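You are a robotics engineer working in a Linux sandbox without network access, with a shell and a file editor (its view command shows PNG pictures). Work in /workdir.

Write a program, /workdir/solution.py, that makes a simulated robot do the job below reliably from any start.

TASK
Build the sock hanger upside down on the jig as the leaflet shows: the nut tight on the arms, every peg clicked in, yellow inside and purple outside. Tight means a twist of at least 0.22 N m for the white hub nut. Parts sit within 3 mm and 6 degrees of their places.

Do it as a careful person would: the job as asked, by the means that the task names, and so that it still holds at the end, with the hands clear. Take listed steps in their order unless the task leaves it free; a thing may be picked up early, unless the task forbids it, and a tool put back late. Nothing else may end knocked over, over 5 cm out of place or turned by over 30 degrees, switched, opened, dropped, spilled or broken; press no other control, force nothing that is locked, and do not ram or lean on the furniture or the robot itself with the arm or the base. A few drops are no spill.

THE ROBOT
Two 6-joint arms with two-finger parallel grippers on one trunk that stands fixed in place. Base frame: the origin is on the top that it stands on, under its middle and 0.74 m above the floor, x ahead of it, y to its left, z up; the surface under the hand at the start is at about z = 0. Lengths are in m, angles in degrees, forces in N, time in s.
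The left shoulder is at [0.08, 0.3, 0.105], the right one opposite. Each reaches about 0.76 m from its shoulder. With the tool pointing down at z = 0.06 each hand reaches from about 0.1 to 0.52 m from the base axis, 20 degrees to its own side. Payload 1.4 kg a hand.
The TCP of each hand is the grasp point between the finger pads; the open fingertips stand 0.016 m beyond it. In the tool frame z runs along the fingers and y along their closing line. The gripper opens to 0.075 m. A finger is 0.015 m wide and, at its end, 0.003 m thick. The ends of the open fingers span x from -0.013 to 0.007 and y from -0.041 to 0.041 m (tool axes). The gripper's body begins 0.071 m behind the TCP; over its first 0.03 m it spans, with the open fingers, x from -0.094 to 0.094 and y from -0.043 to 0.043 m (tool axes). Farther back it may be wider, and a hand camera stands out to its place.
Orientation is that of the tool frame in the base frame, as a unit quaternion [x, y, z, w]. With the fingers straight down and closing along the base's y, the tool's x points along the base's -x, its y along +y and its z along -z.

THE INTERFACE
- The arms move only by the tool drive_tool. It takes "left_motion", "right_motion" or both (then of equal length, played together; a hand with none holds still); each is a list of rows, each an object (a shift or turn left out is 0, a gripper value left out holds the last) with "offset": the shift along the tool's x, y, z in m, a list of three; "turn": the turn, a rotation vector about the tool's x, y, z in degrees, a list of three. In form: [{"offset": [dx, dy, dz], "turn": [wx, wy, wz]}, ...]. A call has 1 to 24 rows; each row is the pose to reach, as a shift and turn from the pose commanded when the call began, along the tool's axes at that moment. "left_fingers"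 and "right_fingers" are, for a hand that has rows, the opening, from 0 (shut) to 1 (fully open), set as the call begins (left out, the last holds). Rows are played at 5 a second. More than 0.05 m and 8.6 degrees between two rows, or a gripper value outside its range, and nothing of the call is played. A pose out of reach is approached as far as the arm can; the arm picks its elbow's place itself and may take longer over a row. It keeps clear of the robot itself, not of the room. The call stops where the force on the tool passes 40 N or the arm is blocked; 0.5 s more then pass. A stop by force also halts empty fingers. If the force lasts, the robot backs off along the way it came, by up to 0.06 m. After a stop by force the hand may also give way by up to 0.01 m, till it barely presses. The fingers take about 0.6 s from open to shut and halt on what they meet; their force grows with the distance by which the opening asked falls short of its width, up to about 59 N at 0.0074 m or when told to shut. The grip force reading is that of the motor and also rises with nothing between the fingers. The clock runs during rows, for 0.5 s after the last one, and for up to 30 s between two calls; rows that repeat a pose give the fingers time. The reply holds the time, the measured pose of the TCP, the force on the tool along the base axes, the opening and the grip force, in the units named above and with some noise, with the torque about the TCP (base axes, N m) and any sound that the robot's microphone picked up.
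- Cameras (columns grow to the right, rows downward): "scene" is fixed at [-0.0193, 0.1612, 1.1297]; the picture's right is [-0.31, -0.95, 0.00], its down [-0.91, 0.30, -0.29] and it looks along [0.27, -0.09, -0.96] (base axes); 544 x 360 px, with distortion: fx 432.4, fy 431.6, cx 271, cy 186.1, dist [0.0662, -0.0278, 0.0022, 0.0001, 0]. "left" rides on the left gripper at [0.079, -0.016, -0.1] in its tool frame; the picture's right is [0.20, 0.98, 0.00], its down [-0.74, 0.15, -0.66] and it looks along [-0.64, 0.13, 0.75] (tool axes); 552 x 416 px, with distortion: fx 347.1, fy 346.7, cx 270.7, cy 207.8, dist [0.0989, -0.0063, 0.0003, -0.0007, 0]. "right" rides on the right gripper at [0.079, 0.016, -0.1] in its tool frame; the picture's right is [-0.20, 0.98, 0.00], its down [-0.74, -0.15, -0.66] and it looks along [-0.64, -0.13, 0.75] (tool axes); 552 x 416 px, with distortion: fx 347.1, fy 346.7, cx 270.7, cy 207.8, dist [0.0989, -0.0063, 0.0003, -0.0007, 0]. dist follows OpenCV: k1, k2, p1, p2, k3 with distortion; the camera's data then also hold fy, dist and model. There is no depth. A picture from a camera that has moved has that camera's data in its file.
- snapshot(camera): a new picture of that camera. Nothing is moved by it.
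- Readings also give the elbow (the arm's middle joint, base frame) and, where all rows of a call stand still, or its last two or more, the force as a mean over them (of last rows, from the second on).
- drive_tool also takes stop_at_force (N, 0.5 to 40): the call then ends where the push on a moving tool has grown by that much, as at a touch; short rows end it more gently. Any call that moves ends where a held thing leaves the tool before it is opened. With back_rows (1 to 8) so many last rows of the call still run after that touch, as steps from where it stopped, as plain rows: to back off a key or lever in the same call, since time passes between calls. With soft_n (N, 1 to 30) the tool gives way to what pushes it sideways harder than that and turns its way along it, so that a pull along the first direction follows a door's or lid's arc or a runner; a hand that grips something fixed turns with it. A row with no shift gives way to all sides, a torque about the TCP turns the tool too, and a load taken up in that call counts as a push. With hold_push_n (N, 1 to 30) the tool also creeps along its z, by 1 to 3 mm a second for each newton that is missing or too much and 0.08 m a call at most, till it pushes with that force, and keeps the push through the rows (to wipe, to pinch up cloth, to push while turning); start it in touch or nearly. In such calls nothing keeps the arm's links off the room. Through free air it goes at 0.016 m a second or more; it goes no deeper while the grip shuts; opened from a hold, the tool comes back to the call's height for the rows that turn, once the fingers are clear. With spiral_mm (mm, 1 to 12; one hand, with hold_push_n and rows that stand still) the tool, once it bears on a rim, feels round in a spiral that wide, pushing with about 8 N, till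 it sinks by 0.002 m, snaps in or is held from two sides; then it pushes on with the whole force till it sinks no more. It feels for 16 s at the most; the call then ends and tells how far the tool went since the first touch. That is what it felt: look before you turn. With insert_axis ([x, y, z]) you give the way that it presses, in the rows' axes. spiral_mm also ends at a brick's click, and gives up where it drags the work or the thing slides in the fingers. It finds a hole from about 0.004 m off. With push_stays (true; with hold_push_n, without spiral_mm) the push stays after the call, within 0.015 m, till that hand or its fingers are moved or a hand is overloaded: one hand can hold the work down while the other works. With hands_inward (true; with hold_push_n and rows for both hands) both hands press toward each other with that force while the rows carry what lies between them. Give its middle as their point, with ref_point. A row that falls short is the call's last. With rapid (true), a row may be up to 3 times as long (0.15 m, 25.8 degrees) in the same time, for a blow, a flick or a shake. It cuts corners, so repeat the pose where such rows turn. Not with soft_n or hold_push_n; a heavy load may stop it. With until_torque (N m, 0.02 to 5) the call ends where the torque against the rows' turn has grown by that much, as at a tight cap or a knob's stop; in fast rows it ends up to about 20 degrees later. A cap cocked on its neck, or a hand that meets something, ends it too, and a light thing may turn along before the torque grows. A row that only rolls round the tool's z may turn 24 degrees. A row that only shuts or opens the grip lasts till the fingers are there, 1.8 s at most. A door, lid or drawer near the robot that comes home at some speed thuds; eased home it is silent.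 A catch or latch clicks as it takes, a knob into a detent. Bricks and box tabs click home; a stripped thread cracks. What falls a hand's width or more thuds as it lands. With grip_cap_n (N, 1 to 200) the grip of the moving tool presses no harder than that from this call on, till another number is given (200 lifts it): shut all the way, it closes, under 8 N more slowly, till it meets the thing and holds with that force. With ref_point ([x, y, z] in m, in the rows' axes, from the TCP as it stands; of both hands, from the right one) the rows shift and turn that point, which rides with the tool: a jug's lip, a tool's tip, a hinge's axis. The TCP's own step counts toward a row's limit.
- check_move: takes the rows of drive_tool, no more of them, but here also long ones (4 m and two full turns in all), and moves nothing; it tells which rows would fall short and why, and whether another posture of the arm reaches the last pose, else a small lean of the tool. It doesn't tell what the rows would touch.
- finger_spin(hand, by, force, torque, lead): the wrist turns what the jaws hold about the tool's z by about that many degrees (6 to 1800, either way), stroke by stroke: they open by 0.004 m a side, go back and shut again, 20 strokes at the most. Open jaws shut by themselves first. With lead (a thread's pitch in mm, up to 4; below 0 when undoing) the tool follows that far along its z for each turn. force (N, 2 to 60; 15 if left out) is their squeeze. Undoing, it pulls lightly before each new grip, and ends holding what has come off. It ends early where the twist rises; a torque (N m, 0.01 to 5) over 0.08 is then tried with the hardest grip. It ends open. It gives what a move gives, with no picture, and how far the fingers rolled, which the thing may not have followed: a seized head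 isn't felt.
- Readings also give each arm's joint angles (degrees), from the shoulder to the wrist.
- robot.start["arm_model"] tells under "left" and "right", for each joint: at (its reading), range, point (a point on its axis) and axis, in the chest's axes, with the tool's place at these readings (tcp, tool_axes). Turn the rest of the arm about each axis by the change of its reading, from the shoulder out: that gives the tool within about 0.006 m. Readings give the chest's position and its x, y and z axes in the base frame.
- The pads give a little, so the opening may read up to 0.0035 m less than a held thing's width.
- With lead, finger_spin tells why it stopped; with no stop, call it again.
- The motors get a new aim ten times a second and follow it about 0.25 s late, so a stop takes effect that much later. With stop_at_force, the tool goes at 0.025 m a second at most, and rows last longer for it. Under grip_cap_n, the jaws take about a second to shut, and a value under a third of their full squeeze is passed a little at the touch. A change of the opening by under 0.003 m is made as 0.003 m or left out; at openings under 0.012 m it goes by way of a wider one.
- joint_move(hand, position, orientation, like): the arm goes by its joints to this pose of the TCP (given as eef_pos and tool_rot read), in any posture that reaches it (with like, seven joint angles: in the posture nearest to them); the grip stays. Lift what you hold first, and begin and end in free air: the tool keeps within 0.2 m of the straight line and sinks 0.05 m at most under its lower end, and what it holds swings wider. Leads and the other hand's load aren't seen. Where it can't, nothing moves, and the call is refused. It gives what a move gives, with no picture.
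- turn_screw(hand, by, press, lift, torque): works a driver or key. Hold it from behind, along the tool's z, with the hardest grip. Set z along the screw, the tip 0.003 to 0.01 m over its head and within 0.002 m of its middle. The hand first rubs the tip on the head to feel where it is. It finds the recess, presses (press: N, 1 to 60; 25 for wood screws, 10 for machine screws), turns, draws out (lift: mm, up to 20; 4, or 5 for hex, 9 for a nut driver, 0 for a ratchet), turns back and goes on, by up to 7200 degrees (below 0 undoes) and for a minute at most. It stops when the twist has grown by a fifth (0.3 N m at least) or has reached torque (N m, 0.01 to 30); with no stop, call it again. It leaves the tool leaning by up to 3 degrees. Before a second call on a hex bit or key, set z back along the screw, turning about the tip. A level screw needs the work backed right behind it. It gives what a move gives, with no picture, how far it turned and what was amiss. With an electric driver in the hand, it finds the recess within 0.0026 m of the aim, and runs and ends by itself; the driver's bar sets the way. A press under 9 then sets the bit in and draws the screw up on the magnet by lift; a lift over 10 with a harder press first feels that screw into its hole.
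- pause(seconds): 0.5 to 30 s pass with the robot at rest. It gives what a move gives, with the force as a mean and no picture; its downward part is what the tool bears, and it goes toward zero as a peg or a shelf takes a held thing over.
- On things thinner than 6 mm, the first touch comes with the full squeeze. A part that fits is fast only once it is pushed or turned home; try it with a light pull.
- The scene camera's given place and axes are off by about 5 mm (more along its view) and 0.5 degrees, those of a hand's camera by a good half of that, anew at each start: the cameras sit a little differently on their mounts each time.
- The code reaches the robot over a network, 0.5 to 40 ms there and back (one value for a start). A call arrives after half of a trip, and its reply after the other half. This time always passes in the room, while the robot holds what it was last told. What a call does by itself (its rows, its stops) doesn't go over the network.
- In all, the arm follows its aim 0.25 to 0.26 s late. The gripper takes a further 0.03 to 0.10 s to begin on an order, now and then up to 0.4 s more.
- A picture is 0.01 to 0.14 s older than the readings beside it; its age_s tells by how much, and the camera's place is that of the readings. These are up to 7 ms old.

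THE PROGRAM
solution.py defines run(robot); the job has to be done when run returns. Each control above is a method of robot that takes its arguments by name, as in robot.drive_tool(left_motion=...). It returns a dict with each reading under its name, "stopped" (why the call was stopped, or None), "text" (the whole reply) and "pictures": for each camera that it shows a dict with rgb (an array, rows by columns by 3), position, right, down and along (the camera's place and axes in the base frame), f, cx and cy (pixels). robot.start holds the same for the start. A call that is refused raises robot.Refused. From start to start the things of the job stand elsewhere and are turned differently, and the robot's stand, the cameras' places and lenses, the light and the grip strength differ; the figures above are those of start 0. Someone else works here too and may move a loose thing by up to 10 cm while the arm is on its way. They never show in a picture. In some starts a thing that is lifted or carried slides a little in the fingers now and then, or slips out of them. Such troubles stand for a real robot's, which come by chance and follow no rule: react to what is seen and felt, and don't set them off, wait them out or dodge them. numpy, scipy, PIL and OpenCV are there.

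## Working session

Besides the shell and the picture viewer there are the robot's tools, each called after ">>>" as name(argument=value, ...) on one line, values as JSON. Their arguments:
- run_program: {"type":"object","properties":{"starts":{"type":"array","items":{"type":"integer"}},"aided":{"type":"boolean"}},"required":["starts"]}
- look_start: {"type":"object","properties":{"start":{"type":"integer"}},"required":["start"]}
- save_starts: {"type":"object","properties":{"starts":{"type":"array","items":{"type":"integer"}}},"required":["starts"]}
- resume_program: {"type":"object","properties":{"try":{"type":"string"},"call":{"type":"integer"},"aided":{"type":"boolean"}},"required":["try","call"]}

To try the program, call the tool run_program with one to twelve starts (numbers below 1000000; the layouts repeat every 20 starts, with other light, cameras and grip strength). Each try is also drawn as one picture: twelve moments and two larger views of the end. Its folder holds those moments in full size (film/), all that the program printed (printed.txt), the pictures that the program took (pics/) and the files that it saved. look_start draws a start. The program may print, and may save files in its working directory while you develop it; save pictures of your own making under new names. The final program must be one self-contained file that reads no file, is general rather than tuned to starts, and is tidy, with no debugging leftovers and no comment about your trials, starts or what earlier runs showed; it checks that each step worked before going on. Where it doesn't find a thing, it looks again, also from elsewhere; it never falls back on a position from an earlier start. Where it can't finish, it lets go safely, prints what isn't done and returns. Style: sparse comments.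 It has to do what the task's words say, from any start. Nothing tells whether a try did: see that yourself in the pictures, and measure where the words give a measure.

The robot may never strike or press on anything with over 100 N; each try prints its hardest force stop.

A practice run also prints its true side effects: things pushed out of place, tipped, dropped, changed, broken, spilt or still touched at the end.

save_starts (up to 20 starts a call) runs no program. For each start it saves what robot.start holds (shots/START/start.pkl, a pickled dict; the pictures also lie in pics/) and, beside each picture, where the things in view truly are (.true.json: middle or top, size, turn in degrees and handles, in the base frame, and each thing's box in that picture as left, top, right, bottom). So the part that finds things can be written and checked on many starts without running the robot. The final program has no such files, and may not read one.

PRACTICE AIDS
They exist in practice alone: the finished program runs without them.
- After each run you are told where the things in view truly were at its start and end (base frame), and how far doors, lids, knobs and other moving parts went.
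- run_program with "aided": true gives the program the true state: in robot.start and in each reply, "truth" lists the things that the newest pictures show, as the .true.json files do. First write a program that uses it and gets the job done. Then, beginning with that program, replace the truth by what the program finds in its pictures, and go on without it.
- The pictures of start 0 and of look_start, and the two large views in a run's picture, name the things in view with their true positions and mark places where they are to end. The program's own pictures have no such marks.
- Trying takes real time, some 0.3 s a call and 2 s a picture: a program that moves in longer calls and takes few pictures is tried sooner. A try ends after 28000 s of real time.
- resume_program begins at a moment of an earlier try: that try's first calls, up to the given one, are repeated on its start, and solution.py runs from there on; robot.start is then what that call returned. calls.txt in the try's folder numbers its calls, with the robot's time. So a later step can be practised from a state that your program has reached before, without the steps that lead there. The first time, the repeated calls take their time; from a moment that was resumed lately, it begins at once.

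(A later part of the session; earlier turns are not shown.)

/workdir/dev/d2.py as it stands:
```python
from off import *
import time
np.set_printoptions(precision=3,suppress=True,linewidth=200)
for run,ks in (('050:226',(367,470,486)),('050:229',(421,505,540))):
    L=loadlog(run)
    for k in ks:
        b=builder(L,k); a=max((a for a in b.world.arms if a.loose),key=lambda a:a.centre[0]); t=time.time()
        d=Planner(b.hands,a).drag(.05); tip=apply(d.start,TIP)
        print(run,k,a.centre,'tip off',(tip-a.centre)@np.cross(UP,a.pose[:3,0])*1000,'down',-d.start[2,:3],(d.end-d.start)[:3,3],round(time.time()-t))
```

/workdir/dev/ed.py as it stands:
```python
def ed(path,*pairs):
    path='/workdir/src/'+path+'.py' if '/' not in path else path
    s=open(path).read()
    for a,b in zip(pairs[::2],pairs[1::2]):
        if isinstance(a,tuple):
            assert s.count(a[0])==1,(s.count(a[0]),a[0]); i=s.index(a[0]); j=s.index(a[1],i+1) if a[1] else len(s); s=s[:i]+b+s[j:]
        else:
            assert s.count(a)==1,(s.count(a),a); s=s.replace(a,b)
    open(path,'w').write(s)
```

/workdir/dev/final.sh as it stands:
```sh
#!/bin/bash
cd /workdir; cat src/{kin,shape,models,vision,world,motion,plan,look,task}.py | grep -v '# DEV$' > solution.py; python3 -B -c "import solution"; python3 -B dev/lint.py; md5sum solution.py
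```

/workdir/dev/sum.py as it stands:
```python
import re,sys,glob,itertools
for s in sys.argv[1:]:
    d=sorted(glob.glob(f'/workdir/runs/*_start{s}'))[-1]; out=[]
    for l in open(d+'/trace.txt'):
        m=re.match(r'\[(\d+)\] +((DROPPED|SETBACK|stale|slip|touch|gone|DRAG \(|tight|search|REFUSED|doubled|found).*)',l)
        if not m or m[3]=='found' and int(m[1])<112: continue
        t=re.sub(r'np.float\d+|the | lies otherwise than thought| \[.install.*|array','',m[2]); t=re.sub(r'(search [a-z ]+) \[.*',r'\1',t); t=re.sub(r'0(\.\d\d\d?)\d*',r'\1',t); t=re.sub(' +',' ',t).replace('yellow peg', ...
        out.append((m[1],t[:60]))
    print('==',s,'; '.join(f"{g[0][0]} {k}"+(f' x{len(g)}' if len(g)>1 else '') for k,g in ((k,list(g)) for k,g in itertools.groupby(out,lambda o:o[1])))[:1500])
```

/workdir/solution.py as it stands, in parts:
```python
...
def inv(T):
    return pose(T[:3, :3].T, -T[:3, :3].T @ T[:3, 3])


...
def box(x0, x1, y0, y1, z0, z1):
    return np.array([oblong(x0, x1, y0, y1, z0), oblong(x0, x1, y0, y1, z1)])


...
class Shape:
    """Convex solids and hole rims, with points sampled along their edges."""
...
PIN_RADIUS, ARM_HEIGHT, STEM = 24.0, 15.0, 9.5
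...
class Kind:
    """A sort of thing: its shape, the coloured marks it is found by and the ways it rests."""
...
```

>>> run_program(starts=[246,249,266,269,289,239], aided=true)

```text
start 246: the program ran to its end; ended at 846 s after 517 calls; force stops 0; side effects: none; picture: runs/051_start246/film.png
truly, at the start (base frame, m): hanger hub middle [0.184, -0.183, 0.041], turned 32.0 degrees; hanger arm middle [0.276, 0.284, 0.008], turned 27.0 degrees; hanger arm middle [0.624, 0.404, 0.008], turned -35.0 degrees; hanger arm middle [0.328, 0.415, 0.008], turned 124.0 degrees; hanger arm middle [0.534, 0.553, 0.008], turned 26.0 degrees; hanger arm middle [0.678, 0.3, 0.008], turned -154.0 degrees; hanger arm middle [0.773, 0.269, 0.008], turned -128.0 degrees; white hub nut middle [0.213, -0.233, 0.011], turned -131.0 degrees; yellow hanger peg middle [0.203, 0.094, 0.037], turned -135.0 degrees; yellow hanger peg middle [0.132, 0.023, 0.037], turned -135.0 degrees; yellow hanger peg middle [0.131, -0.046, 0.037], turned -135.0 degrees; yellow hanger peg middle [0.235, -0.009, 0.037], turned -135.0 degrees; yellow hanger peg middle [0.2, -0.045, 0.037], turned -135.0 degrees; purple hanger peg middle [0.168, 0.059, 0.037], turned -135.0 degrees; purple hanger peg middle [0.097, -0.012, 0.037], turned -135.0 degrees; purple hanger peg middle [0.237, 0.06, 0.037], turned -135.0 degrees
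truly, at the end (base frame, m): hanger hub middle [0.452, 0.184, 0.062], turned 45.0 degrees; hanger arm middle [0.398, 0.13, 0.078], turned -135.0 degrees; hanger arm middle [0.527, 0.164, 0.078], turned -15.0 degrees; hanger arm middle [0.433, 0.258, 0.078], turned 104.0 degrees; hanger arm middle [0.507, 0.238, 0.078], turned 44.0 degrees; hanger arm middle [0.472, 0.109, 0.078], turned -75.0 degrees; hanger arm middle [0.377, 0.204, 0.078], turned 165.0 degrees; white hub nut middle [0.209, -0.231, 0.011], turned -129.0 degrees; yellow hanger peg middle [0.203, 0.094, 0.037], turned -135.0 degrees; yellow hanger peg middle [0.132, 0.023, 0.037], turned -135.0 degrees; yellow hanger peg middle [0.131, -0.046, 0.037], turned -135.0 degrees; yellow hanger peg middle [0.235, -0.009, 0.037], turned -135.0 degrees; yellow hanger peg middle [0.2, -0.045, 0.037], turned -135.0 degrees; purple hanger peg middle [0.168, 0.059, 0.037], turned -135.0 degrees; purple hanger peg middle [0.097, -0.012, 0.037], turned -135.0 degrees; purple hanger peg middle [0.237, 0.06, 0.037], turned -135.0 degrees
Stopped: dev: arms done.
Not done: 1 x nut not mounted, 6 x yellow peg not mounted, 6 x purple peg not mounted, 1 x nut not tight.
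cpu 96

start 249: the program ran to its end; ended at 949 s after 585 calls; force stops 0; side effects: none; picture: runs/051_start249/film.png
truly, at the start (base frame, m): hanger hub middle [0.183, -0.238, 0.041], turned 47.0 degrees; hanger arm middle [0.533, 0.587, 0.008], turned 167.0 degrees; hanger arm middle [0.643, 0.494, 0.008], turned -110.0 degrees; hanger arm middle [0.622, 0.308, 0.008], turned 139.0 degrees; hanger arm middle [0.335, 0.501, 0.008], turned 108.0 degrees; hanger arm middle [0.725, 0.23, 0.008], turned -141.0 degrees; hanger arm middle [0.782, 0.352, 0.008], turned 55.0 degrees; white hub nut middle [0.086, -0.146, 0.011], turned -43.0 degrees; yellow hanger peg middle [0.203, 0.094, 0.037], turned -135.0 degrees; yellow hanger peg middle [0.202, 0.025, 0.037], turned -135.0 degrees; yellow hanger peg middle [0.132, 0.023, 0.037], turned -135.0 degrees; yellow hanger peg middle [0.131, -0.046, 0.037], turned -135.0 degrees; yellow hanger peg middle [0.235, -0.009, 0.037], turned -135.0 degrees; yellow hanger peg middle [0.2, -0.045, 0.037], turned -135.0 degrees; purple hanger peg middle [0.168, 0.059, 0.037], turned -135.0 degrees; purple hanger peg middle [0.097, -0.012, 0.037], turned -135.0 degrees
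truly, at the end (base frame, m): hanger hub middle [0.453, 0.184, 0.062], turned -135.0 degrees; hanger arm middle [0.398, 0.13, 0.078], turned -135.0 degrees; hanger arm middle [0.507, 0.238, 0.078], turned 44.0 degrees; hanger arm middle [0.379, 0.205, 0.078], turned 165.0 degrees; hanger arm middle [0.433, 0.258, 0.078], turned 105.0 degrees; hanger arm middle [0.528, 0.164, 0.078], turned -15.0 degrees; hanger arm middle [0.881, 0.356, 0.008], turned 54.0 degrees; white hub nut middle [0.086, -0.146, 0.011], turned -43.0 degrees; yellow hanger peg middle [0.203, 0.094, 0.037], turned -135.0 degrees; yellow hanger peg middle [0.202, 0.025, 0.037], turned -135.0 degrees; yellow hanger peg middle [0.132, 0.023, 0.037], turned -135.0 degrees; yellow hanger peg middle [0.131, -0.046, 0.037], turned -135.0 degrees; yellow hanger peg middle [0.235, -0.009, 0.037], turned -135.0 degrees; yellow hanger peg middle [0.2, -0.045, 0.037], turned -135.0 degrees; purple hanger peg middle [0.168, 0.059, 0.037], turned -135.0 degrees; purple hanger peg middle [0.097, -0.012, 0.037], turned -135.0 degrees
Stopped: the arm can't be reached.
Not done: 1 x nut not mounted, 1 x arm not mounted, 6 x yellow peg not mounted, 6 x purple peg not mounted, 1 x nut not tight.
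cpu 111

start 266: the program ran to its end; ended at 1083 s after 629 calls; force stops 0; side effects: none; picture: runs/051_start266/film.png
truly, at the start (base frame, m): hanger hub middle [0.184, -0.183, 0.041], turned 32.0 degrees; hanger arm middle [0.276, 0.284, 0.008], turned 27.0 degrees; hanger arm middle [0.624, 0.404, 0.008], turned -35.0 degrees; hanger arm middle [0.328, 0.415, 0.008], turned 124.0 degrees; hanger arm middle [0.534, 0.553, 0.008], turned 26.0 degrees; hanger arm middle [0.678, 0.3, 0.008], turned -154.0 degrees; hanger arm middle [0.773, 0.269, 0.008], turned -128.0 degrees; white hub nut middle [0.213, -0.233, 0.011], turned -131.0 degrees; yellow hanger peg middle [0.203, 0.094, 0.037], turned -135.0 degrees; yellow hanger peg middle [0.202, 0.025, 0.037], turned -135.0 degrees; yellow hanger peg middle [0.132, 0.023, 0.037], turned -135.0 degrees; yellow hanger peg middle [0.131, -0.046, 0.037], turned -135.0 degrees; yellow hanger peg middle [0.235, -0.009, 0.037], turned -135.0 degrees; yellow hanger peg middle [0.2, -0.045, 0.037], turned -135.0 degrees; purple hanger peg middle [0.168, 0.059, 0.037], turned -135.0 degrees; purple hanger peg middle [0.097, -0.012, 0.037], turned -135.0 degrees
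truly, at the end (base frame, m): hanger hub middle [0.452, 0.184, 0.062], turned 45.0 degrees; hanger arm middle [0.397, 0.13, 0.078], turned -136.0 degrees; hanger arm middle [0.527, 0.163, 0.078], turned -16.0 degrees; hanger arm middle [0.433, 0.258, 0.078], turned 104.0 degrees; hanger arm middle [0.507, 0.238, 0.078], turned 44.0 degrees; hanger arm middle [0.377, 0.204, 0.078], turned 164.0 degrees; hanger arm middle [0.472, 0.11, 0.078], turned -75.0 degrees; white hub nut middle [0.213, -0.233, 0.011], turned -131.0 degrees; yellow hanger peg middle [0.203, 0.094, 0.037], turned -135.0 degrees; yellow hanger peg middle [0.202, 0.025, 0.037], turned -135.0 degrees; yellow hanger peg middle [0.132, 0.023, 0.037], turned -135.0 degrees; yellow hanger peg middle [0.131, -0.046, 0.037], turned -135.0 degrees; yellow hanger peg middle [0.235, -0.009, 0.037], turned -135.0 degrees; yellow hanger peg middle [0.2, -0.045, 0.037], turned -135.0 degrees; purple hanger peg middle [0.168, 0.059, 0.037], turned -135.0 degrees; purple hanger peg middle [0.097, -0.012, 0.037], turned -135.0 degrees
Stopped: dev: arms done.
Not done: 1 x nut not mounted, 6 x yellow peg not mounted, 6 x purple peg not mounted, 1 x nut not tight.
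cpu 171

start 269: the program ran to its end; ended at 1067 s after 629 calls; force stops 0; side effects: none; picture: runs/051_start269/film.png
truly, at the start (base frame, m): hanger hub middle [0.183, -0.238, 0.041], turned 47.0 degrees; hanger arm middle [0.533, 0.587, 0.008], turned 167.0 degrees; hanger arm middle [0.643, 0.494, 0.008], turned -110.0 degrees; hanger arm middle [0.622, 0.308, 0.008], turned 139.0 degrees; hanger arm middle [0.335, 0.501, 0.008], turned 108.0 degrees; hanger arm middle [0.725, 0.23, 0.008], turned -141.0 degrees; hanger arm middle [0.782, 0.352, 0.008], turned 55.0 degrees; white hub nut middle [0.086, -0.146, 0.011], turned -43.0 degrees; yellow hanger peg middle [0.203, 0.094, 0.037], turned -135.0 degrees; yellow hanger peg middle [0.202, 0.025, 0.037], turned -135.0 degrees; yellow hanger peg middle [0.132, 0.023, 0.037], turned -135.0 degrees; yellow hanger peg middle [0.131, -0.046, 0.037], turned -135.0 degrees; yellow hanger peg middle [0.235, -0.009, 0.037], turned -135.0 degrees; yellow hanger peg middle [0.2, -0.045, 0.037], turned -135.0 degrees; purple hanger peg middle [0.168, 0.059, 0.037], turned -135.0 degrees; purple hanger peg middle [0.097, -0.012, 0.037], turned -135.0 degrees
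truly, at the end (base frame, m): hanger hub middle [0.453, 0.184, 0.062], turned -135.0 degrees; hanger arm middle [0.398, 0.129, 0.078], turned -135.0 degrees; hanger arm middle [0.507, 0.238, 0.078], turned 45.0 degrees; hanger arm middle [0.378, 0.204, 0.078], turned 165.0 degrees; hanger arm middle [0.433, 0.258, 0.078], turned 104.0 degrees; hanger arm middle [0.527, 0.164, 0.078], turned -16.0 degrees; hanger arm middle [0.471, 0.109, 0.078], turned -76.0 degrees; white hub nut middle [0.086, -0.146, 0.011], turned -43.0 degrees; yellow hanger peg middle [0.203, 0.094, 0.037], turned -135.0 degrees; yellow hanger peg middle [0.202, 0.025, 0.037], turned -135.0 degrees; yellow hanger peg middle [0.132, 0.023, 0.037], turned -135.0 degrees; yellow hanger peg middle [0.131, -0.046, 0.037], turned -135.0 degrees; yellow hanger peg middle [0.235, -0.009, 0.037], turned -135.0 degrees; yellow hanger peg middle [0.2, -0.045, 0.037], turned -135.0 degrees; purple hanger peg middle [0.168, 0.059, 0.037], turned -135.0 degrees; purple hanger peg middle [0.097, -0.012, 0.037], turned -135.0 degrees
Stopped: dev: arms done.
Not done: 1 x nut not mounted, 6 x yellow peg not mounted, 6 x purple peg not mounted, 1 x nut not tight.
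cpu 153

start 289: the program ran to its end; ended at 999 s after 599 calls; force stops 0; side effects: none; picture: runs/051_start289/film.png
truly, at the start (base frame, m): hanger hub middle [0.183, -0.238, 0.041], turned 47.0 degrees; hanger arm middle [0.533, 0.587, 0.008], turned 167.0 degrees; hanger arm middle [0.643, 0.494, 0.008], turned -110.0 degrees; hanger arm middle [0.622, 0.308, 0.008], turned 139.0 degrees; hanger arm middle [0.335, 0.501, 0.008], turned 108.0 degrees; hanger arm middle [0.725, 0.23, 0.008], turned -141.0 degrees; hanger arm middle [0.782, 0.352, 0.008], turned 55.0 degrees; white hub nut middle [0.086, -0.146, 0.011], turned -43.0 degrees; yellow hanger peg middle [0.203, 0.094, 0.037], turned -135.0 degrees; yellow hanger peg middle [0.202, 0.025, 0.037], turned -135.0 degrees; yellow hanger peg middle [0.132, 0.023, 0.037], turned -135.0 degrees; yellow hanger peg middle [0.131, -0.046, 0.037], turned -135.0 degrees; yellow hanger peg middle [0.235, -0.009, 0.037], turned -135.0 degrees; yellow hanger peg middle [0.2, -0.045, 0.037], turned -135.0 degrees; purple hanger peg middle [0.168, 0.059, 0.037], turned -135.0 degrees; purple hanger peg middle [0.097, -0.012, 0.037], turned -135.0 degrees
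truly, at the end (base frame, m): hanger hub middle [0.452, 0.184, 0.062], turned -135.0 degrees; hanger arm middle [0.397, 0.13, 0.078], turned -135.0 degrees; hanger arm middle [0.526, 0.163, 0.078], turned -15.0 degrees; hanger arm middle [0.378, 0.205, 0.078], turned 165.0 degrees; hanger arm middle [0.433, 0.259, 0.078], turned 104.0 degrees; hanger arm middle [0.507, 0.238, 0.078], turned 44.0 degrees; hanger arm middle [0.471, 0.11, 0.078], turned -76.0 degrees; white hub nut middle [0.086, -0.146, 0.011], turned -43.0 degrees; yellow hanger peg middle [0.203, 0.094, 0.037], turned -135.0 degrees; yellow hanger peg middle [0.202, 0.025, 0.037], turned -135.0 degrees; yellow hanger peg middle [0.132, 0.023, 0.037], turned -135.0 degrees; yellow hanger peg middle [0.131, -0.046, 0.037], turned -135.0 degrees; yellow hanger peg middle [0.235, -0.009, 0.037], turned -135.0 degrees; yellow hanger peg middle [0.2, -0.045, 0.037], turned -135.0 degrees; purple hanger peg middle [0.168, 0.059, 0.037], turned -135.0 degrees; purple hanger peg middle [0.097, -0.012, 0.037], turned -135.0 degrees
Stopped: dev: arms done.
Not done: 1 x nut not mounted, 6 x yellow peg not mounted, 6 x purple peg not mounted, 1 x nut not tight.
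cpu 116

start 239: the program ran to its end; ended at 661 s after 452 calls; force stops 0; side effects: none; picture: runs/051_start239/film.png
truly, at the start (base frame, m): hanger hub middle [0.532, -0.221, 0.055], turned -90.0 degrees; hanger arm middle [0.288, 0.412, 0.008], turned 112.0 degrees; hanger arm middle [0.454, 0.272, 0.008], turned -160.0 degrees; hanger arm middle [0.304, 0.171, 0.008], turned 176.0 degrees; hanger arm middle [0.553, 0.116, 0.008], turned 104.0 degrees; hanger arm middle [0.57, 0.337, 0.008], turned 95.0 degrees; hanger arm middle [0.209, 0.267, 0.008], turned -33.0 degrees; white hub nut middle [0.666, -0.25, 0.011], turned -151.0 degrees; yellow hanger peg middle [0.277, -0.24, 0.037], turned -90.0 degrees; yellow hanger peg middle [0.325, -0.29, 0.037], turned -90.0 degrees; yellow hanger peg middle [0.277, -0.34, 0.037], turned -90.0 degrees; yellow hanger peg middle [0.325, -0.39, 0.037], turned -90.0 degrees; yellow hanger peg middle [0.373, -0.29, 0.037], turned -90.0 degrees; yellow hanger peg middle [0.373, -0.34, 0.037], turned -90.0 degrees; purple hanger peg middle [0.277, -0.29, 0.037], turned -90.0 degrees; purple hanger peg middle [0.277, -0.39, 0.037], turned -90.0 degrees
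truly, at the end (base frame, m): hanger hub middle [0.389, 0.0, 0.062], turned -90.0 degrees; hanger arm middle [0.323, -0.039, 0.078], turned -150.0 degrees; hanger arm middle [0.389, 0.077, 0.078], turned 90.0 degrees; hanger arm middle [0.456, 0.039, 0.078], turned 30.0 degrees; hanger arm middle [0.322, 0.038, 0.078], turned 150.0 degrees; hanger arm middle [0.39, -0.077, 0.078], turned -90.0 degrees; hanger arm middle [0.457, -0.038, 0.078], turned -29.0 degrees; white hub nut middle [0.666, -0.25, 0.011], turned -151.0 degrees; yellow hanger peg middle [0.277, -0.24, 0.037], turned -90.0 degrees; yellow hanger peg middle [0.325, -0.29, 0.037], turned -90.0 degrees; yellow hanger peg middle [0.277, -0.34, 0.037], turned -90.0 degrees; yellow hanger peg middle [0.325, -0.39, 0.037], turned -90.0 degrees; yellow hanger peg middle [0.373, -0.29, 0.037], turned -90.0 degrees; yellow hanger peg middle [0.373, -0.34, 0.037], turned -90.0 degrees; purple hanger peg middle [0.277, -0.29, 0.037], turned -90.0 degrees; purple hanger peg middle [0.277, -0.39, 0.037], turned -90.0 degrees
Stopped: dev: arms done.
Not done: 1 x nut not mounted, 6 x yellow peg not mounted, 6 x purple peg not mounted, 1 x nut not tight.
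cpu 64
```

```bash
cd /workdir; python3 dev/sum.py 246 249 266 269 289 239 | sed 's/DRAG ((\[\([^]]*\)\])[^;]*/DRAG \1/g'; cd dev; sed -i "s/<'025'/<sys.argv[1]/" d1.py; python3 d1.py 051
```

```text
== 246 147 stale hub; 150 found arm [.78 .27 .01]; 155 stale hub x2; 199 search arm; 203 found arm [.68 0.3 .01]; 235 ! arm NR x3; 348 ! grip on arm failed; 348 search arm x3; 361 found arm [.65 .38 .01]; 364 stale arm; 383 found nut [ .21 -.23 .01]; 455 DRAG -.16, 0.1 , .01; 465 found arm [.63 .35 .01]
== 249 119 found nut [ .09 -.15 .01]; 178 stale hub; 181 found arm [.79 .35 .01]; 186 stale hub; 190 found arm [.73 .23 .01]; 220 search arm x2; 228 found arm [.63 .31 .01]; 231 ! arm NR; 234 gone arm 0.0; 234 ! arm NR; 234 search arm x2; 240 found arm [.88 .35 .01]; 259 slip .817 .913 ((.003), 2.053240469537609); 364 ! arm sits askew; 424 ! arm NR x4; 463 DRAG -.14, .14, 0. ; 474 search arm; 478 found arm [.59 .36 .01]; 569 ! arm NR x5
== 266 146 stale hub; 149 found arm [.78 .27 .01]; 154 stale hub; 189 search arm; 193 found arm [.68 0.3 .01]; 226 ! arm NR x4; 326 DRAG -.02, .06, 0. ; 335 search arm; 340 found arm [.76 .32 .01]; 340 DRAG -.05, -.09, 0. ; 351 search arm x2; 360 found arm [0.7 .27 .01]; 360 DRAG -.02, -.07, 0. ; 370 search arm; 374 found arm [.68 .23 .01]; 374 DRAG  .03, -.05, 0. ; 382 search arm x5; 400 found arm [.68 .22 .01]; 403 ! arm NR x2; 406 DRAG -.14, .14, 0. ; 416 found arm [.55 .43 .01]; 444 DRAG -.14, .14, 0. ; 455 search arm; 459 found arm [.57 .34 .01]; 459 DRAG -0.1, 0.1, 0. ; 468 found arm [.48 .43 .01]; 498 found arm [.53 .48 .01]; 567 gone arm 0.0; 568 stale arm; 568 search arm; 575 found arm [ .28 -.29 .01]
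== 269 99 gone pur .243; 119 found nut [ .09 -.15 .01]; 178 stale hub; 181 found arm [.79 .35 .01]; 186 stale hub; 221 search arm; 225 found arm [.73 .23 .01]; 225 search arm x2; 235 found arm [.62 .31 .01]; 235 ! arm NR x3; 261 stale arm has slid in fingers; 410 ! arm NR; 438 DRAG -.17, 0.1 , 0. ; 448 search arm; 452 found arm [.62 .44 .01]; 482 DRAG -.14, .14, 0. ; 493 search arm x2; 500 found arm [0.7 .25 .01]; 500 DRAG -.14, .14, 0. ; 511 found arm [.57 .37 .01]; 511 DRAG -.07, .07, 0. ; 519 found arm [0.5 .44 .01]; 549 found arm [.53 .49 .01]
== 289 99 gone pur .192; 120 found nut [ .09 -.15 .01]; 178 found arm [.79 .35 .01]; 184 stale hub; 220 search arm; 224 found arm [.73 .22 .01]; 224 search arm x2; 233 found arm [.63 0.3 .01]; 233 ! arm NR x4; 317 slip .341 .653 ((.020), .985); 428 DRAG -.17, 0.1 , 0. ; 438 search arm; 442 found arm [.68 0.4 .01]; 476 DRAG -.14, .14, 0. ; 487 search arm; 491 found arm [0.6 .36 .01]
== 239 119 stale hub
051:246 455 down in tool [0.12 0.79 0.61] across 81 x 47 len 192 moved 168 rolled 0
051:249 463 down in tool [-0.33  0.67  0.66] across 83 x 23 len 192 moved 190 rolled 0
051:266 326 down in tool [-0.07  0.75  0.66] across 56 x 75 len 56 moved 55 rolled 0
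051:266 340 down in tool [0.04 0.89 0.44] across 10 x 15 len 109 moved 73 rolled 0
051:266 360 down in tool [-0.03  0.89  0.46] across 30 x 0 len 76 moved 50 rolled 0
051:266 374 down in tool [-0.05  0.8   0.6 ] across 70 x 2 len 56 moved 11 rolled 90
051:266 406 down in tool [-0.13  0.25  0.96] across 70 x 82 len 193 moved 179 rolled 0
051:266 444 down in tool [-0.2   0.46  0.87] across 79 x 26 len 193 moved 163 rolled 0
051:266 459 down in tool [-0.01  0.05  1.  ] across 42 x 42 len 129 moved 128 rolled 0
051:269 438 down in tool [-0.09  0.84  0.53] across 84 x 50 len 193 moved 189 rolled 0
051:269 482 down in tool [-0.03  0.77  0.64] across 84 x 2 len 194 moved 35 rolled 90
051:269 500 down in tool [-0.16  0.45  0.88] across 90 x 42 len 193 moved 180 rolled 0
051:269 511 down in tool [-0.02  0.07  1.  ] across 72 x 84 len 100 moved 95 rolled 0
051:289 428 down in tool [0.06 0.85 0.52] across 83 x 68 len 195 moved 125 rolled 0
051:289 476 down in tool [-0.21  0.55  0.81] across 84 x 54 len 194 moved 185 rolled 0
```

```bash
cd /workdir; awk -F'[][]' '$2>=340 && $2<=400' runs/051_start249/trace.txt | grep -v "tcp" | cut -c1-210
```

```text
[344]   look arm 85 s81 r5 x13 +0pegs
[346]   look arm 85 s86 r4 x8 +0pegs
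[350] gripped arm 0.0133 0.014 (np.float64(0.0005740899042481784), 0.11889789714390346)
[352] changed False
[352]   look arm* 83 s64 r10 x4 +0pegs
[352] PUT  arm [0.34 0.5  0.02] left cost 1.427 w 0.0133 at [56.34 -0.39 13.13] lean 0 1 to [0.45 0.2  0.07] tilt 1 0 True cpu 73
[355]   look arm* 74 s64 r3 x2 +0pegs
[357]   look arm* 74 s64 r3 x1 +0pegs
[361]   look arm* 79 s53 r3 x1 +0pegs
[361] down [0. 0. 0.] [-1.62  2.1  -2.39]
[364]   look arm 91 s61 r16 x0|arm 99 s29 r4 x0 +0pegs
[364] seated arm [-1.71  2.03 -2.82] 0.4244
[364] SETBACK the arm sits askew ['install', 'set_down', 'confirm']
[364] PICK arm [0.43 0.26 0.08] left cost 4.788 w 0.014 at [57.73 -0.   16.1 ] lean 9 9 to [0.45 0.2  0.07] tilt 1 0 True cpu 75
[369]   look arm 97 s45 r5 x3|arm 94 s47 r3 x2|arm 85 s97 r5 x22|arm 96 s76 r7 x7|blo 99 s32 r4 x1|hub 47 s46 r3 x3|jig 97 s25 r4 x1 +0pegs
[371]   look arm 89 s35 r3 x6|arm 85 s93 r3 x14|arm 95 s74 r3 x9|blo 99 s25 r4 x1|hub 47 s43 r3 x3 +0pegs
[375] gripped arm 0.0133 0.014 (np.float64(0.005036407182230116), 1.204926139974334)
[377] changed False
[377]   look arm 91 s26 r3 x0|arm* 85 s74 r39 x1|arm 97 s70 r3 x10|blo 100 s30 r4 x1|hub 56 s26 r3 x5 +0pegs
[377] PUT  arm [0.44 0.26 0.1 ] left cost 1.164 w 0.0133 at [58.36  0.19 15.04] lean 9 9 to [0.45 0.2  0.07] tilt 0 0 True cpu 76
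[380]   look arm* 85 s74 r3 x0|arm 96 s72 r3 x16|blo 99 s36 r4 x0 +0pegs
[382]   look arm* 83 s74 r3 x0|arm 97 s71 r3 x2 +0pegs
[387]   look arm* 83 s74 r3 x1|arm 95 s69 r3 x2 +0pegs
[387] down [0. 0. 0.] [-0.33  0.68 -0.27]
[390]   look jig 98 s27 r4 x3|arm 90 s31 r3 x0|arm 87 s95 r19 x0|arm 95 s78 r3 x2|blo 100 s39 r4 x0|hub 43 s40 r3 x3 +0pegs
[390] seated arm [-0.2   0.39 -0.37] 0.2366
[390] PICK arm [0.54 0.58 0.01] left cost 4.285 w 0.014 at [40.    0.   15.67] lean 30 30 to [0.44 0.16 0.07] tilt 0 0 True cpu 77
[395]   look arm 91 s75 r5 x4 +0pegs
[399]   look arm 73 s81 r3 x1|arm 91 s71 r4 x5 +0pegs
```

```bash
cd /workdir/dev && cat > e25.py <<'EOF'
from ed import ed
ed('plan','''                steepest = starts[np.argsort(starts[:, 2, 2])]
''','''                overhanging = (inv(part.pose) @ starts)[:, 0, 3] < NOTCH / 1000
                steepest = starts[np.argsort(starts[:, 2, 2] + 0.15 * overhanging)]
''')
ed('models','PIN_RADIUS, ARM_HEIGHT, STEM = 24.0, 15.0, 9.5','PIN_RADIUS, ARM_HEIGHT, NOTCH, STEM = 24.0, 15.0, 22.0, 9.5',
'''ARM = Kind("arm", Shape([box(-8.5, 22, -7, 7, 5, ARM_HEIGHT), box(22, 114, -7, 7, 0, ARM_HEIGHT)],
''','''ARM = Kind("arm", Shape([box(-8.5, NOTCH, -7, 7, 5, ARM_HEIGHT),
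                         box(NOTCH, 114, -7, 7, 0, ARM_HEIGHT)],
''')
EOF
python3 e25.py && sed -i "s/'tip off'/'x',apply(inv(a.pose),tip)[0].round(3),'tip off'/" d2.py && python3 d2.py; cd ..; bash dev/final.sh; grep -n "#" solution.py; awk 'length>100' solution.py | head
```

```text
050:226 367 [0.777 0.269 0.007] x 0.069 tip off 10.61836135551676 down [0.068 0.786 0.615] [-0.161  0.097  0.005] 9
050:226 470 [0.631 0.309 0.007] x 0.067 tip off 6.533336520877703 down [-0.067  0.274  0.959] [-0.138  0.138  0.   ] 13
050:226 486 [0.556 0.37  0.007] x 0.023 tip off 3.0014007096784403 down [-0.044  0.041  0.998] [-0.091  0.052  0.   ] 11
050:229 421 [0.78  0.358 0.007] x 0.028 tip off -15.084949396144374 down [-0.186  0.765  0.617] [-0.169  0.097  0.   ] 14
050:229 505 [0.724 0.234 0.007] x 0.024 tip off 14.914435926210311 down [-0.217  0.73   0.647] [-0.138  0.138  0.   ] 12
050:229 540 [0.709 0.254 0.007] x 0.061 tip off 5.198247485450385 down [0.006 0.524 0.852] [-0.138  0.138  0.   ] 11
undefined []
unused ['run']
unused attrs set()
_add_solid {'edges'}
2748 lines
e7740d9e7958e20b2e49ddf2477c5a40  solution.py
22:# ---------------------------------------------------------------- geometry
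127:# -------------------------------------------------------------- kinematics
196:# ------------------------------------------------------------------ shapes
197:# Solids are convex lofts through rings of corners; their sizes are in mm.
327:# ------------------------------------------------------------------ models
418:# ---------------------------------------------------------------- pictures
554:        stiffness = np.eye(7) / 0.3 ** 2  # the seventh unknown is the bloom of bright outlines
616:# ------------------------------------------------------- what is known where
1377:# ------------------------------------------------------------------ motion
1388:COMPLIANCE = np.array([0.74, 0.77, 0.74, 6.2, 7.0, 6.0])  # degrees per N m
1732:# ---------------------------------------------------------------- planning
2027:        # Leaning fingers hook over an arm's far edge, as it rolls when drawn by its middle.
2105:# ------------------------------------------------------------ looking about
2107:# Azimuth towards the middle, radius, height, lean and roll of the tool.
2221:# ----------------------------------------------------------------- the job
2229:MOUTH = 0.003, 0.0086  # how high a peg stands that is in its hole but not clicked in
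2233:TIGHT = 0.5  # N m as read, which includes up to 0.15 of joint friction
2301:        # A peg's outline is easily mistaken among the others, so it is measured over its seat.
2574:            # A weak grip slips round the nut a little short of the full torque.
2657:                way = -np.sign(skew)  # the hub turns to the end of its play before the arm gives
2695:        # Tightening turns the hub to the end of its play, so it is set down halfway there.
```

```bash
cd /workdir && sed -n 1,60p solution.py; grep -n '"""' solution.py | sed -n 1,48p | cut -c1-130
```

```text
"""Builds the sock hanger upside down on its jig: hub, arms, nut, yellow pegs, purple pegs.

Edge models of all things are fitted to the hand cameras' pictures. One filter learns from these
fits both where the things are and how far each arm's true pose lies off its readings.
"""
import contextlib
import functools
import itertools
import math
from collections import namedtuple

import cv2
import numpy as np
from scipy.optimize import linear_sum_assignment
from scipy.sparse.csgraph import dijkstra
from scipy.spatial.transform import Rotation

UP = np.array([0.0, 0.0, 1.0])
SIDE = {"left": 1.0, "right": -1.0}


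# ---------------------------------------------------------------- geometry

def unit(v):
    v = np.asarray(v, float)
    return v / (np.linalg.norm(v) + 1e-12)


def wrap(deg, period=360.0):
    return (deg + period / 2) % period - period / 2


def rotation(vec):
    return cv2.Rodrigues(np.asarray(vec, float))[0]


def rotvec(R):
    return Rotation.from_matrix(R).as_rotvec()


def about(axis, deg):
    return rotation(unit(axis) * math.radians(deg))


def pose(R=None, p=(0, 0, 0)):
    T = np.eye(4)
    if R is not None:
        T[:3, :3] = R
    T[:3, 3] = p
    return T


def flat(x, y, z, yaw):
    return pose(about(UP, yaw), (x, y, z))


def inv(T):
    return pose(T[:3, :3].T, -T[:3, :3].T @ T[:3, 3])


1:"""Builds the sock hanger upside down on its jig: hub, arms, nut, yellow pegs, purple pegs.
5:"""
101:    """Distance (m) and angle (degrees) between two poses."""
122:    """Tool pose with the camera facing along yaw and the fingers leaning that way."""
141:    """Tool pose, and a point on and the direction of every joint axis."""
158:    """Elbow-up joint angles for tool poses, and the degrees left to the nearest limit."""
183:    """Base-frame twists, as columns, of turns by one degree about the given axes."""
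234:    """Convex solids and hole rims, with points sampled along their edges."""
303:        """Whether a solid lies between the eye and each point."""
318:        """Edge samples that face the eye, which are silhouette, and the way onto their face."""
357:    """A sort of thing: its shape, the coloured marks it is found by and the ways it rests."""
377:    """Covariance of a pose from deviations in mm and degrees."""
429:    """An undistorted picture of a hand camera, with a soft mask for each colour."""
483:        """Free the colour masks, which are too large to keep for many views."""
498:        """Where the rays through these pixels come down to a height."""
520:        """How much of a blob's surroundings has the warm tone of the table."""
526:        """Whether a held part shows just where it did in an earlier view."""
534:        """Places and strengths of the picture's edges along each normal."""
551:        """The pose near the prior that lays the model's edges on the picture's."""
584:    """The part of a colour mask around a point, on which silhouettes are tried out."""
602:        """Best shift of the marks: explained area, pose, share in sight and share in colour."""
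636:    """A step did not work out."""
640:    """A plan no longer fits what is seen."""
644:    """One Kalman filter over the arms' geometry and the poses of all things."""
659:        """Sensitivity and covariance of a thing's pose as a camera sees it."""
674:    """An uncertain pose that rides on its parent's."""
696:        """Let it ride on another parent from where it is."""
743:        """Take it to rest at T, give or take a shift (mm) and a turn on its support."""
767:    """An arm's true tool pose: each joint has an offset, a sag, a backlash and a drift."""
785:        """Give up all, or a share, of the trust in what has been learned about the arm."""
836:        """The tool's pose, and the centres of spheres that cover the arm."""
862:    """Each view in turn, with its arm's model set back to the posture it had then."""
872:    """Finds the things in the hand cameras' pictures and keeps track of them."""
891:        """The jig's place, with x across the slot and away from the robot."""
896:        """The place of the wall behind the leaflet."""
902:        """Height of the top under each point."""
912:        """Whether spots lie on the stretch of table that the robot and the things mark out."""
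919:        """How far a part has to be lifted to come free of what it stands in."""
939:        """The thing's edge samples that the view would show if it were at T."""
968:        """Update a thing from a view: True if it is there, False if not, None if unclear."""
1007:        """From -1 to 1: whether the picture has dark spots spaced like the holes of an arm at T."""
1017:        """Swap an arm's ends where the spacing of its holes shows it to lie the other way round."""
1025:        """Switch to a look-alike pose of the thing where that explains more of the view."""
1055:        """Whether a thing has been mistaken for another of its kind."""
1061:        """Share of a thing's expected silhouette that has its colour, if that can be seen."""
1077:        """Start afresh on a held part's pose where another one explains the view better."""
1104:        """A held part was felt to be higher than thought: it lies nearer to the camera."""
1113:        """Share of a hand's load that other things would hide from its camera."""
```

```bash
cd /workdir && cp solution.py final_d.py && rm -rf src_052 && cp -r src src_052
```

```text
(no output)
```

>>> run_program(starts=[180,182,183,186,190,197])

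```text
start 180: the program ran to its end; ended at 4706 s after 1282 calls; force stops 0; side effects: none; picture: runs/052_start180/film.png
truly, at the start (base frame, m): hanger hub middle [0.376, -0.387, 0.029], turned 163.0 degrees; hanger arm middle [0.329, 0.235, 0.008], turned 178.0 degrees; hanger arm middle [0.3, 0.304, 0.008], turned -22.0 degrees; hanger arm middle [0.494, 0.342, 0.008], turned -86.0 degrees; yellow hanger peg middle [0.275, -0.24, 0.037], turned -90.0 degrees; yellow hanger peg middle [0.227, -0.29, 0.037], turned -90.0 degrees; yellow hanger peg middle [0.275, -0.34, 0.037], turned -90.0 degrees; purple hanger peg middle [0.227, -0.24, 0.037], turned -90.0 degrees; purple hanger peg middle [0.227, -0.34, 0.037], turned -90.0 degrees; purple hanger peg middle [0.275, -0.29, 0.037], turned -90.0 degrees; leaflet middle [0.662, 0.069, 0.133], turned -89.0 degrees
truly, at the end (base frame, m): hanger hub middle [0.339, 0.05, 0.062], turned -90.0 degrees; hanger arm middle [0.34, 0.127, 0.078], turned 90.0 degrees; hanger arm middle [0.272, 0.089, 0.078], turned 150.0 degrees; hanger arm middle [0.339, -0.027, 0.078], turned -90.0 degrees; hanger arm middle [0.406, 0.011, 0.078], turned -30.0 degrees; hanger arm middle [0.273, 0.012, 0.078], turned -150.0 degrees; hanger arm middle [0.407, 0.088, 0.078], turned 29.0 degrees; white hub nut middle [0.395, 0.311, 0.019], turned -145.0 degrees; yellow hanger peg middle [0.275, -0.24, 0.037], turned -90.0 degrees; yellow hanger peg middle [0.227, -0.29, 0.037], turned -90.0 degrees; yellow hanger peg middle [0.275, -0.34, 0.037], turned -90.0 degrees; purple hanger peg middle [0.227, -0.24, 0.037], turned -90.0 degrees; purple hanger peg middle [0.227, -0.34, 0.037], turned -90.0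 degrees; purple hanger peg middle [0.275, -0.29, 0.037], turned -90.0 degrees
Stopped: the nut was not found.
Not done: 1 x nut not mounted, 6 x yellow peg not mounted, 6 x purple peg not mounted, 1 x nut not tight.

start 182: the program ran to its end; ended at 2034 s after 1274 calls; force stops 0; side effects: none; picture: runs/052_start182/film.png
truly, at the start (base frame, m): hanger hub middle [0.495, -0.245, 0.056], turned -90.0 degrees; hanger arm middle [0.245, 0.248, 0.008], turned 80.0 degrees; hanger arm middle [0.438, 0.224, 0.008], turned 135.0 degrees; hanger arm middle [0.353, 0.213, 0.008], turned 80.0 degrees; hanger arm middle [0.443, 0.415, 0.008], turned 16.0 degrees; hanger arm middle [0.573, 0.316, 0.008], turned -111.0 degrees; white hub nut middle [0.459, -0.44, 0.011], turned 70.0 degrees; yellow hanger peg middle [0.277, -0.24, 0.037], turned -90.0 degrees; yellow hanger peg middle [0.325, -0.29, 0.037], turned -90.0 degrees; yellow hanger peg middle [0.277, -0.34, 0.037], turned -90.0 degrees; yellow hanger peg middle [0.325, -0.39, 0.037], turned -90.0 degrees; yellow hanger peg middle [0.373, -0.29, 0.037], turned -90.0 degrees; yellow hanger peg middle [0.373, -0.34, 0.037], turned -90.0 degrees; purple hanger peg middle [0.277, -0.29, 0.037], turned -90.0 degrees; purple hanger peg middle [0.277, -0.39, 0.037], turned -90.0 degrees; purple hanger peg middle [0.325, -0.24, 0.037], turned -90.0 degrees
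truly, at the end (base frame, m): hanger hub middle [0.39, -0.001, 0.062], turned -90.0 degrees; hanger arm middle [0.458, 0.037, 0.078], turned 30.0 degrees; hanger arm middle [0.39, -0.077, 0.078], turned -90.0 degrees; hanger arm middle [0.324, 0.038, 0.078], turned 150.0 degrees; hanger arm middle [0.39, 0.076, 0.078], turned 91.0 degrees; hanger arm middle [0.324, -0.039, 0.078], turned -150.0 degrees; white hub nut middle [0.39, -0.001, 0.096], turned 121.0 degrees; yellow hanger peg middle [0.321, -0.04, 0.107], turned -149.0 degrees; yellow hanger peg middle [0.39, -0.08, 0.106], turned -89.0 degrees; yellow hanger peg middle [0.46, 0.039, 0.106], turned 30.0 degrees; yellow hanger peg middle [0.39, 0.08, 0.106], turned -89.0 degrees; yellow hanger peg middle [0.321, 0.04, 0.106], turned -30.0 degrees; purple hanger peg middle [0.39, 0.126, 0.106], turned -90.0 degrees; purple hanger peg middle [0.281, -0.063, 0.107], turned 30.0 degrees; purple hanger peg middle [0.39, -0.126, 0.107], turned -90.0 degrees; purple hanger peg middle [0.281, 0.063, 0.106], turned -28.0 degrees
The sock hanger is built, true to 1.2 mm.

start 183: the program ran to its end; ended at 1842 s after 1224 calls; force stops 0; side effects: none; picture: runs/052_start183/film.png
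truly, at the start (base frame, m): hanger hub middle [0.495, -0.095, 0.056], turned -90.0 degrees; hanger arm middle [0.602, 0.422, 0.008], turned 100.0 degrees; hanger arm middle [0.372, 0.479, 0.008], turned 73.0 degrees; hanger arm middle [0.28, 0.554, 0.008], turned -77.0 degrees; hanger arm middle [0.516, 0.435, 0.008], turned -131.0 degrees; hanger arm middle [0.211, 0.313, 0.008], turned 118.0 degrees; hanger arm middle [0.47, 0.337, 0.008], turned -163.0 degrees; white hub nut middle [0.142, -0.176, 0.011], turned -77.0 degrees; yellow hanger peg middle [0.277, -0.09, 0.037], turned -90.0 degrees; yellow hanger peg middle [0.325, -0.14, 0.037], turned -90.0 degrees; yellow hanger peg middle [0.277, -0.19, 0.037], turned -90.0 degrees; yellow hanger peg middle [0.325, -0.24, 0.037], turned -90.0 degrees; yellow hanger peg middle [0.373, -0.14, 0.037], turned -90.0 degrees; yellow hanger peg middle [0.373, -0.19, 0.037], turned -90.0 degrees; purple hanger peg middle [0.277, -0.14, 0.037], turned -90.0 degrees; purple hanger peg middle [0.277, -0.24, 0.037], turned -90.0 degrees
truly, at the end (base frame, m): hanger hub middle [0.389, 0.15, 0.062], turned -90.0 degrees; hanger arm middle [0.456, 0.112, 0.078], turned -30.0 degrees; hanger arm middle [0.456, 0.188, 0.078], turned 30.0 degrees; hanger arm middle [0.39, 0.226, 0.078], turned 90.0 degrees; hanger arm middle [0.324, 0.189, 0.078], turned 150.0 degrees; hanger arm middle [0.39, 0.073, 0.078], turned -89.0 degrees; hanger arm middle [0.323, 0.111, 0.078], turned -149.0 degrees; white hub nut middle [0.389, 0.15, 0.096], turned 93.0 degrees; yellow hanger peg middle [0.39, 0.23, 0.107], turned -91.0 degrees; yellow hanger peg middle [0.459, 0.189, 0.106], turned 29.0 degrees; yellow hanger peg middle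 [0.459, 0.11, 0.106], turned -30.0 degrees; yellow hanger peg middle [0.39, 0.07, 0.106], turned -89.0 degrees; yellow hanger peg middle [0.321, 0.19, 0.106], turned -31.0 degrees; yellow hanger peg middle [0.32, 0.11, 0.106], turned -148.0 degrees; purple hanger peg middle [0.499, 0.212, 0.106], turned 30.0 degrees; purple hanger peg middle [0.281, 0.087, 0.106], turned -150.0 degrees
The sock hanger is built, true to 1.6 mm.

start 186: the program ran to its end; ended at 2333 s after 1424 calls; force stops 0; side effects: none; picture: runs/052_start186/film.png
truly, at the start (base frame, m): hanger hub middle [0.184, -0.183, 0.041], turned 32.0 degrees; hanger arm middle [0.276, 0.284, 0.008], turned 27.0 degrees; hanger arm middle [0.624, 0.404, 0.008], turned -35.0 degrees; hanger arm middle [0.328, 0.415, 0.008], turned 124.0 degrees; hanger arm middle [0.534, 0.553, 0.008], turned 26.0 degrees; hanger arm middle [0.678, 0.3, 0.008], turned -154.0 degrees; hanger arm middle [0.773, 0.269, 0.008], turned -128.0 degrees; white hub nut middle [0.213, -0.233, 0.011], turned -131.0 degrees; yellow hanger peg middle [0.203, 0.094, 0.037], turned -135.0 degrees; yellow hanger peg middle [0.202, 0.025, 0.037], turned -135.0 degrees; yellow hanger peg middle [0.132, 0.023, 0.037], turned -135.0 degrees; yellow hanger peg middle [0.131, -0.046, 0.037], turned -135.0 degrees; yellow hanger peg middle [0.235, -0.009, 0.037], turned -135.0 degrees; yellow hanger peg middle [0.2, -0.045, 0.037], turned -135.0 degrees; purple hanger peg middle [0.168, 0.059, 0.037], turned -135.0 degrees; purple hanger peg middle [0.097, -0.012, 0.037], turned -135.0 degrees
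truly, at the end (base frame, m): hanger hub middle [0.453, 0.184, 0.062], turned 45.0 degrees; hanger arm middle [0.399, 0.129, 0.078], turned -134.0 degrees; hanger arm middle [0.527, 0.164, 0.078], turned -15.0 degrees; hanger arm middle [0.433, 0.258, 0.078], turned 106.0 degrees; hanger arm middle [0.507, 0.238, 0.078], turned 46.0 degrees; hanger arm middle [0.379, 0.204, 0.078], turned 165.0 degrees; hanger arm middle [0.473, 0.109, 0.078], turned -75.0 degrees; white hub nut middle [0.453, 0.184, 0.096], turned -84.0 degrees; yellow hanger peg middle [0.432, 0.261, 0.106], turned -75.0 degrees; yellow hanger peg middle [0.397, 0.127, 0.106], turned -134.0 degrees; yellow hanger peg middle [0.376, 0.205, 0.106], turned -15.0 degrees; yellow hanger peg middle [0.53, 0.163, 0.107], turned 164.0 degrees; yellow hanger peg middle [0.474, 0.106, 0.106], turned -75.0 degrees; yellow hanger peg middle [0.509, 0.24, 0.106], turned -134.0 degrees; purple hanger peg middle [0.365, 0.094, 0.106], turned -135.0 degrees; purple hanger peg middle [0.574, 0.151, 0.107], turned -8.0 degrees
The sock hanger is built, true to 1.8 mm.

start 190: the program ran to its end; ended at 1424 s after 924 calls; force stops 0; side effects: none; picture: runs/052_start190/film.png
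truly, at the start (base frame, m): hanger hub middle [0.615, -0.246, 0.041], turned -144.0 degrees; hanger arm middle [0.437, 0.386, 0.008], turned 135.0 degrees; hanger arm middle [0.213, 0.179, 0.008], turned -14.0 degrees; hanger arm middle [0.551, 0.343, 0.008], turned -121.0 degrees; hanger arm middle [0.292, 0.331, 0.008], turned -163.0 degrees; hanger arm middle [0.352, 0.486, 0.008], turned 104.0 degrees; hanger arm middle [0.584, 0.536, 0.008], turned 52.0 degrees; white hub nut middle [0.155, -0.12, 0.011], turned -22.0 degrees; yellow hanger peg middle [0.277, -0.09, 0.037], turned -90.0 degrees; yellow hanger peg middle [0.325, -0.14, 0.037], turned -90.0 degrees; yellow hanger peg middle [0.277, -0.19, 0.037], turned -90.0 degrees; yellow hanger peg middle [0.325, -0.24, 0.037], turned -90.0 degrees; yellow hanger peg middle [0.373, -0.14, 0.037], turned -90.0 degrees; yellow hanger peg middle [0.373, -0.19, 0.037], turned -90.0 degrees; purple hanger peg middle [0.277, -0.14, 0.037], turned -90.0 degrees; purple hanger peg middle [0.277, -0.24, 0.037], turned -90.0 degrees
truly, at the end (base frame, m): hanger hub middle [0.474, 0.198, 0.099], turned -145.0 degrees; hanger arm middle [0.437, 0.386, 0.008], turned 135.0 degrees; hanger arm middle [0.213, 0.179, 0.008], turned -14.0 degrees; hanger arm middle [0.551, 0.343, 0.008], turned -121.0 degrees; hanger arm middle [0.292, 0.331, 0.008], turned -163.0 degrees; hanger arm middle [0.352, 0.486, 0.008], turned 104.0 degrees; hanger arm middle [0.584, 0.536, 0.008], turned 52.0 degrees; white hub nut middle [0.155, -0.12, 0.011], turned -22.0 degrees; yellow hanger peg middle [0.277, -0.09, 0.037], turned -90.0 degrees; yellow hanger peg middle [0.325, -0.14, 0.037], turned -90.0 degrees; yellow hanger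 peg middle [0.277, -0.19, 0.037], turned -90.0 degrees; yellow hanger peg middle [0.325, -0.24, 0.037], turned -90.0 degrees; yellow hanger peg middle [0.373, -0.14, 0.037], turned -90.0 degrees; yellow hanger peg middle [0.373, -0.19, 0.037], turned -90.0 degrees; purple hanger peg middle [0.277, -0.14, 0.037], turned -90.0 degrees; purple hanger peg middle [0.277, -0.24, 0.037], turned -90.0 degrees
Stopped: the hub does not go in.
Not done: 1 x hub not mounted, 1 x nut not mounted, 6 x arm not mounted, 6 x yellow peg not mounted, 6 x purple peg not mounted, 1 x nut not tight.

start 197: the program ran to its end; ended at 1940 s after 1259 calls; force stops 0; side effects: none; picture: runs/052_start197/film.png
truly, at the start (base frame, m): hanger hub middle [0.583, -0.231, 0.029], turned -80.0 degrees; hanger arm middle [0.248, 0.42, 0.008], turned 87.0 degrees; hanger arm middle [0.169, 0.182, 0.008], turned -137.0 degrees; hanger arm middle [0.445, 0.406, 0.008], turned 157.0 degrees; hanger arm middle [0.328, 0.324, 0.008], turned -70.0 degrees; hanger arm middle [0.431, 0.245, 0.008], turned -143.0 degrees; hanger arm middle [0.569, 0.297, 0.008], turned -100.0 degrees; white hub nut middle [0.428, -0.396, 0.011], turned 88.0 degrees; yellow hanger peg middle [0.325, -0.24, 0.037], turned -90.0 degrees; yellow hanger peg middle [0.277, -0.29, 0.037], turned -90.0 degrees; yellow hanger peg middle [0.325, -0.34, 0.037], turned -90.0 degrees; yellow hanger peg middle [0.373, -0.24, 0.037], turned -90.0 degrees; yellow hanger peg middle [0.373, -0.29, 0.037], turned -90.0 degrees; purple hanger peg middle [0.277, -0.24, 0.037], turned -90.0 degrees; purple hanger peg middle [0.277, -0.34, 0.037], turned -90.0 degrees; purple hanger peg middle [0.325,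 -0.19, 0.037], turned -90.0 degrees
truly, at the end (base frame, m): hanger hub middle [0.39, 0.05, 0.062], turned -90.0 degrees; hanger arm middle [0.39, -0.026, 0.078], turned -90.0 degrees; hanger arm middle [0.324, 0.011, 0.078], turned -149.0 degrees; hanger arm middle [0.39, 0.126, 0.078], turned 91.0 degrees; hanger arm middle [0.456, 0.012, 0.078], turned -30.0 degrees; hanger arm middle [0.323, 0.088, 0.078], turned 151.0 degrees; hanger arm middle [0.456, 0.089, 0.078], turned 31.0 degrees; white hub nut middle [0.39, 0.05, 0.096], turned 133.0 degrees; yellow hanger peg middle [0.39, 0.13, 0.106], turned -90.0 degrees; yellow hanger peg middle [0.32, 0.09, 0.106], turned -28.0 degrees; yellow hanger peg middle [0.459, 0.091, 0.107], turned -149.0 degrees; yellow hanger peg middle [0.459, 0.01, 0.106], turned -30.0 degrees; purple hanger peg middle [0.498, 0.114, 0.106], turned -149.0 degrees; purple hanger peg middle [0.39, -0.076, 0.106], turned -94.0 degrees; purple hanger peg middle [0.389, 0.176, 0.106], turned -89.0 degrees; purple hanger peg middle [0.28, 0.112, 0.106], turned -29.0 degrees
The sock hanger is built, true to 1.8 mm.
```

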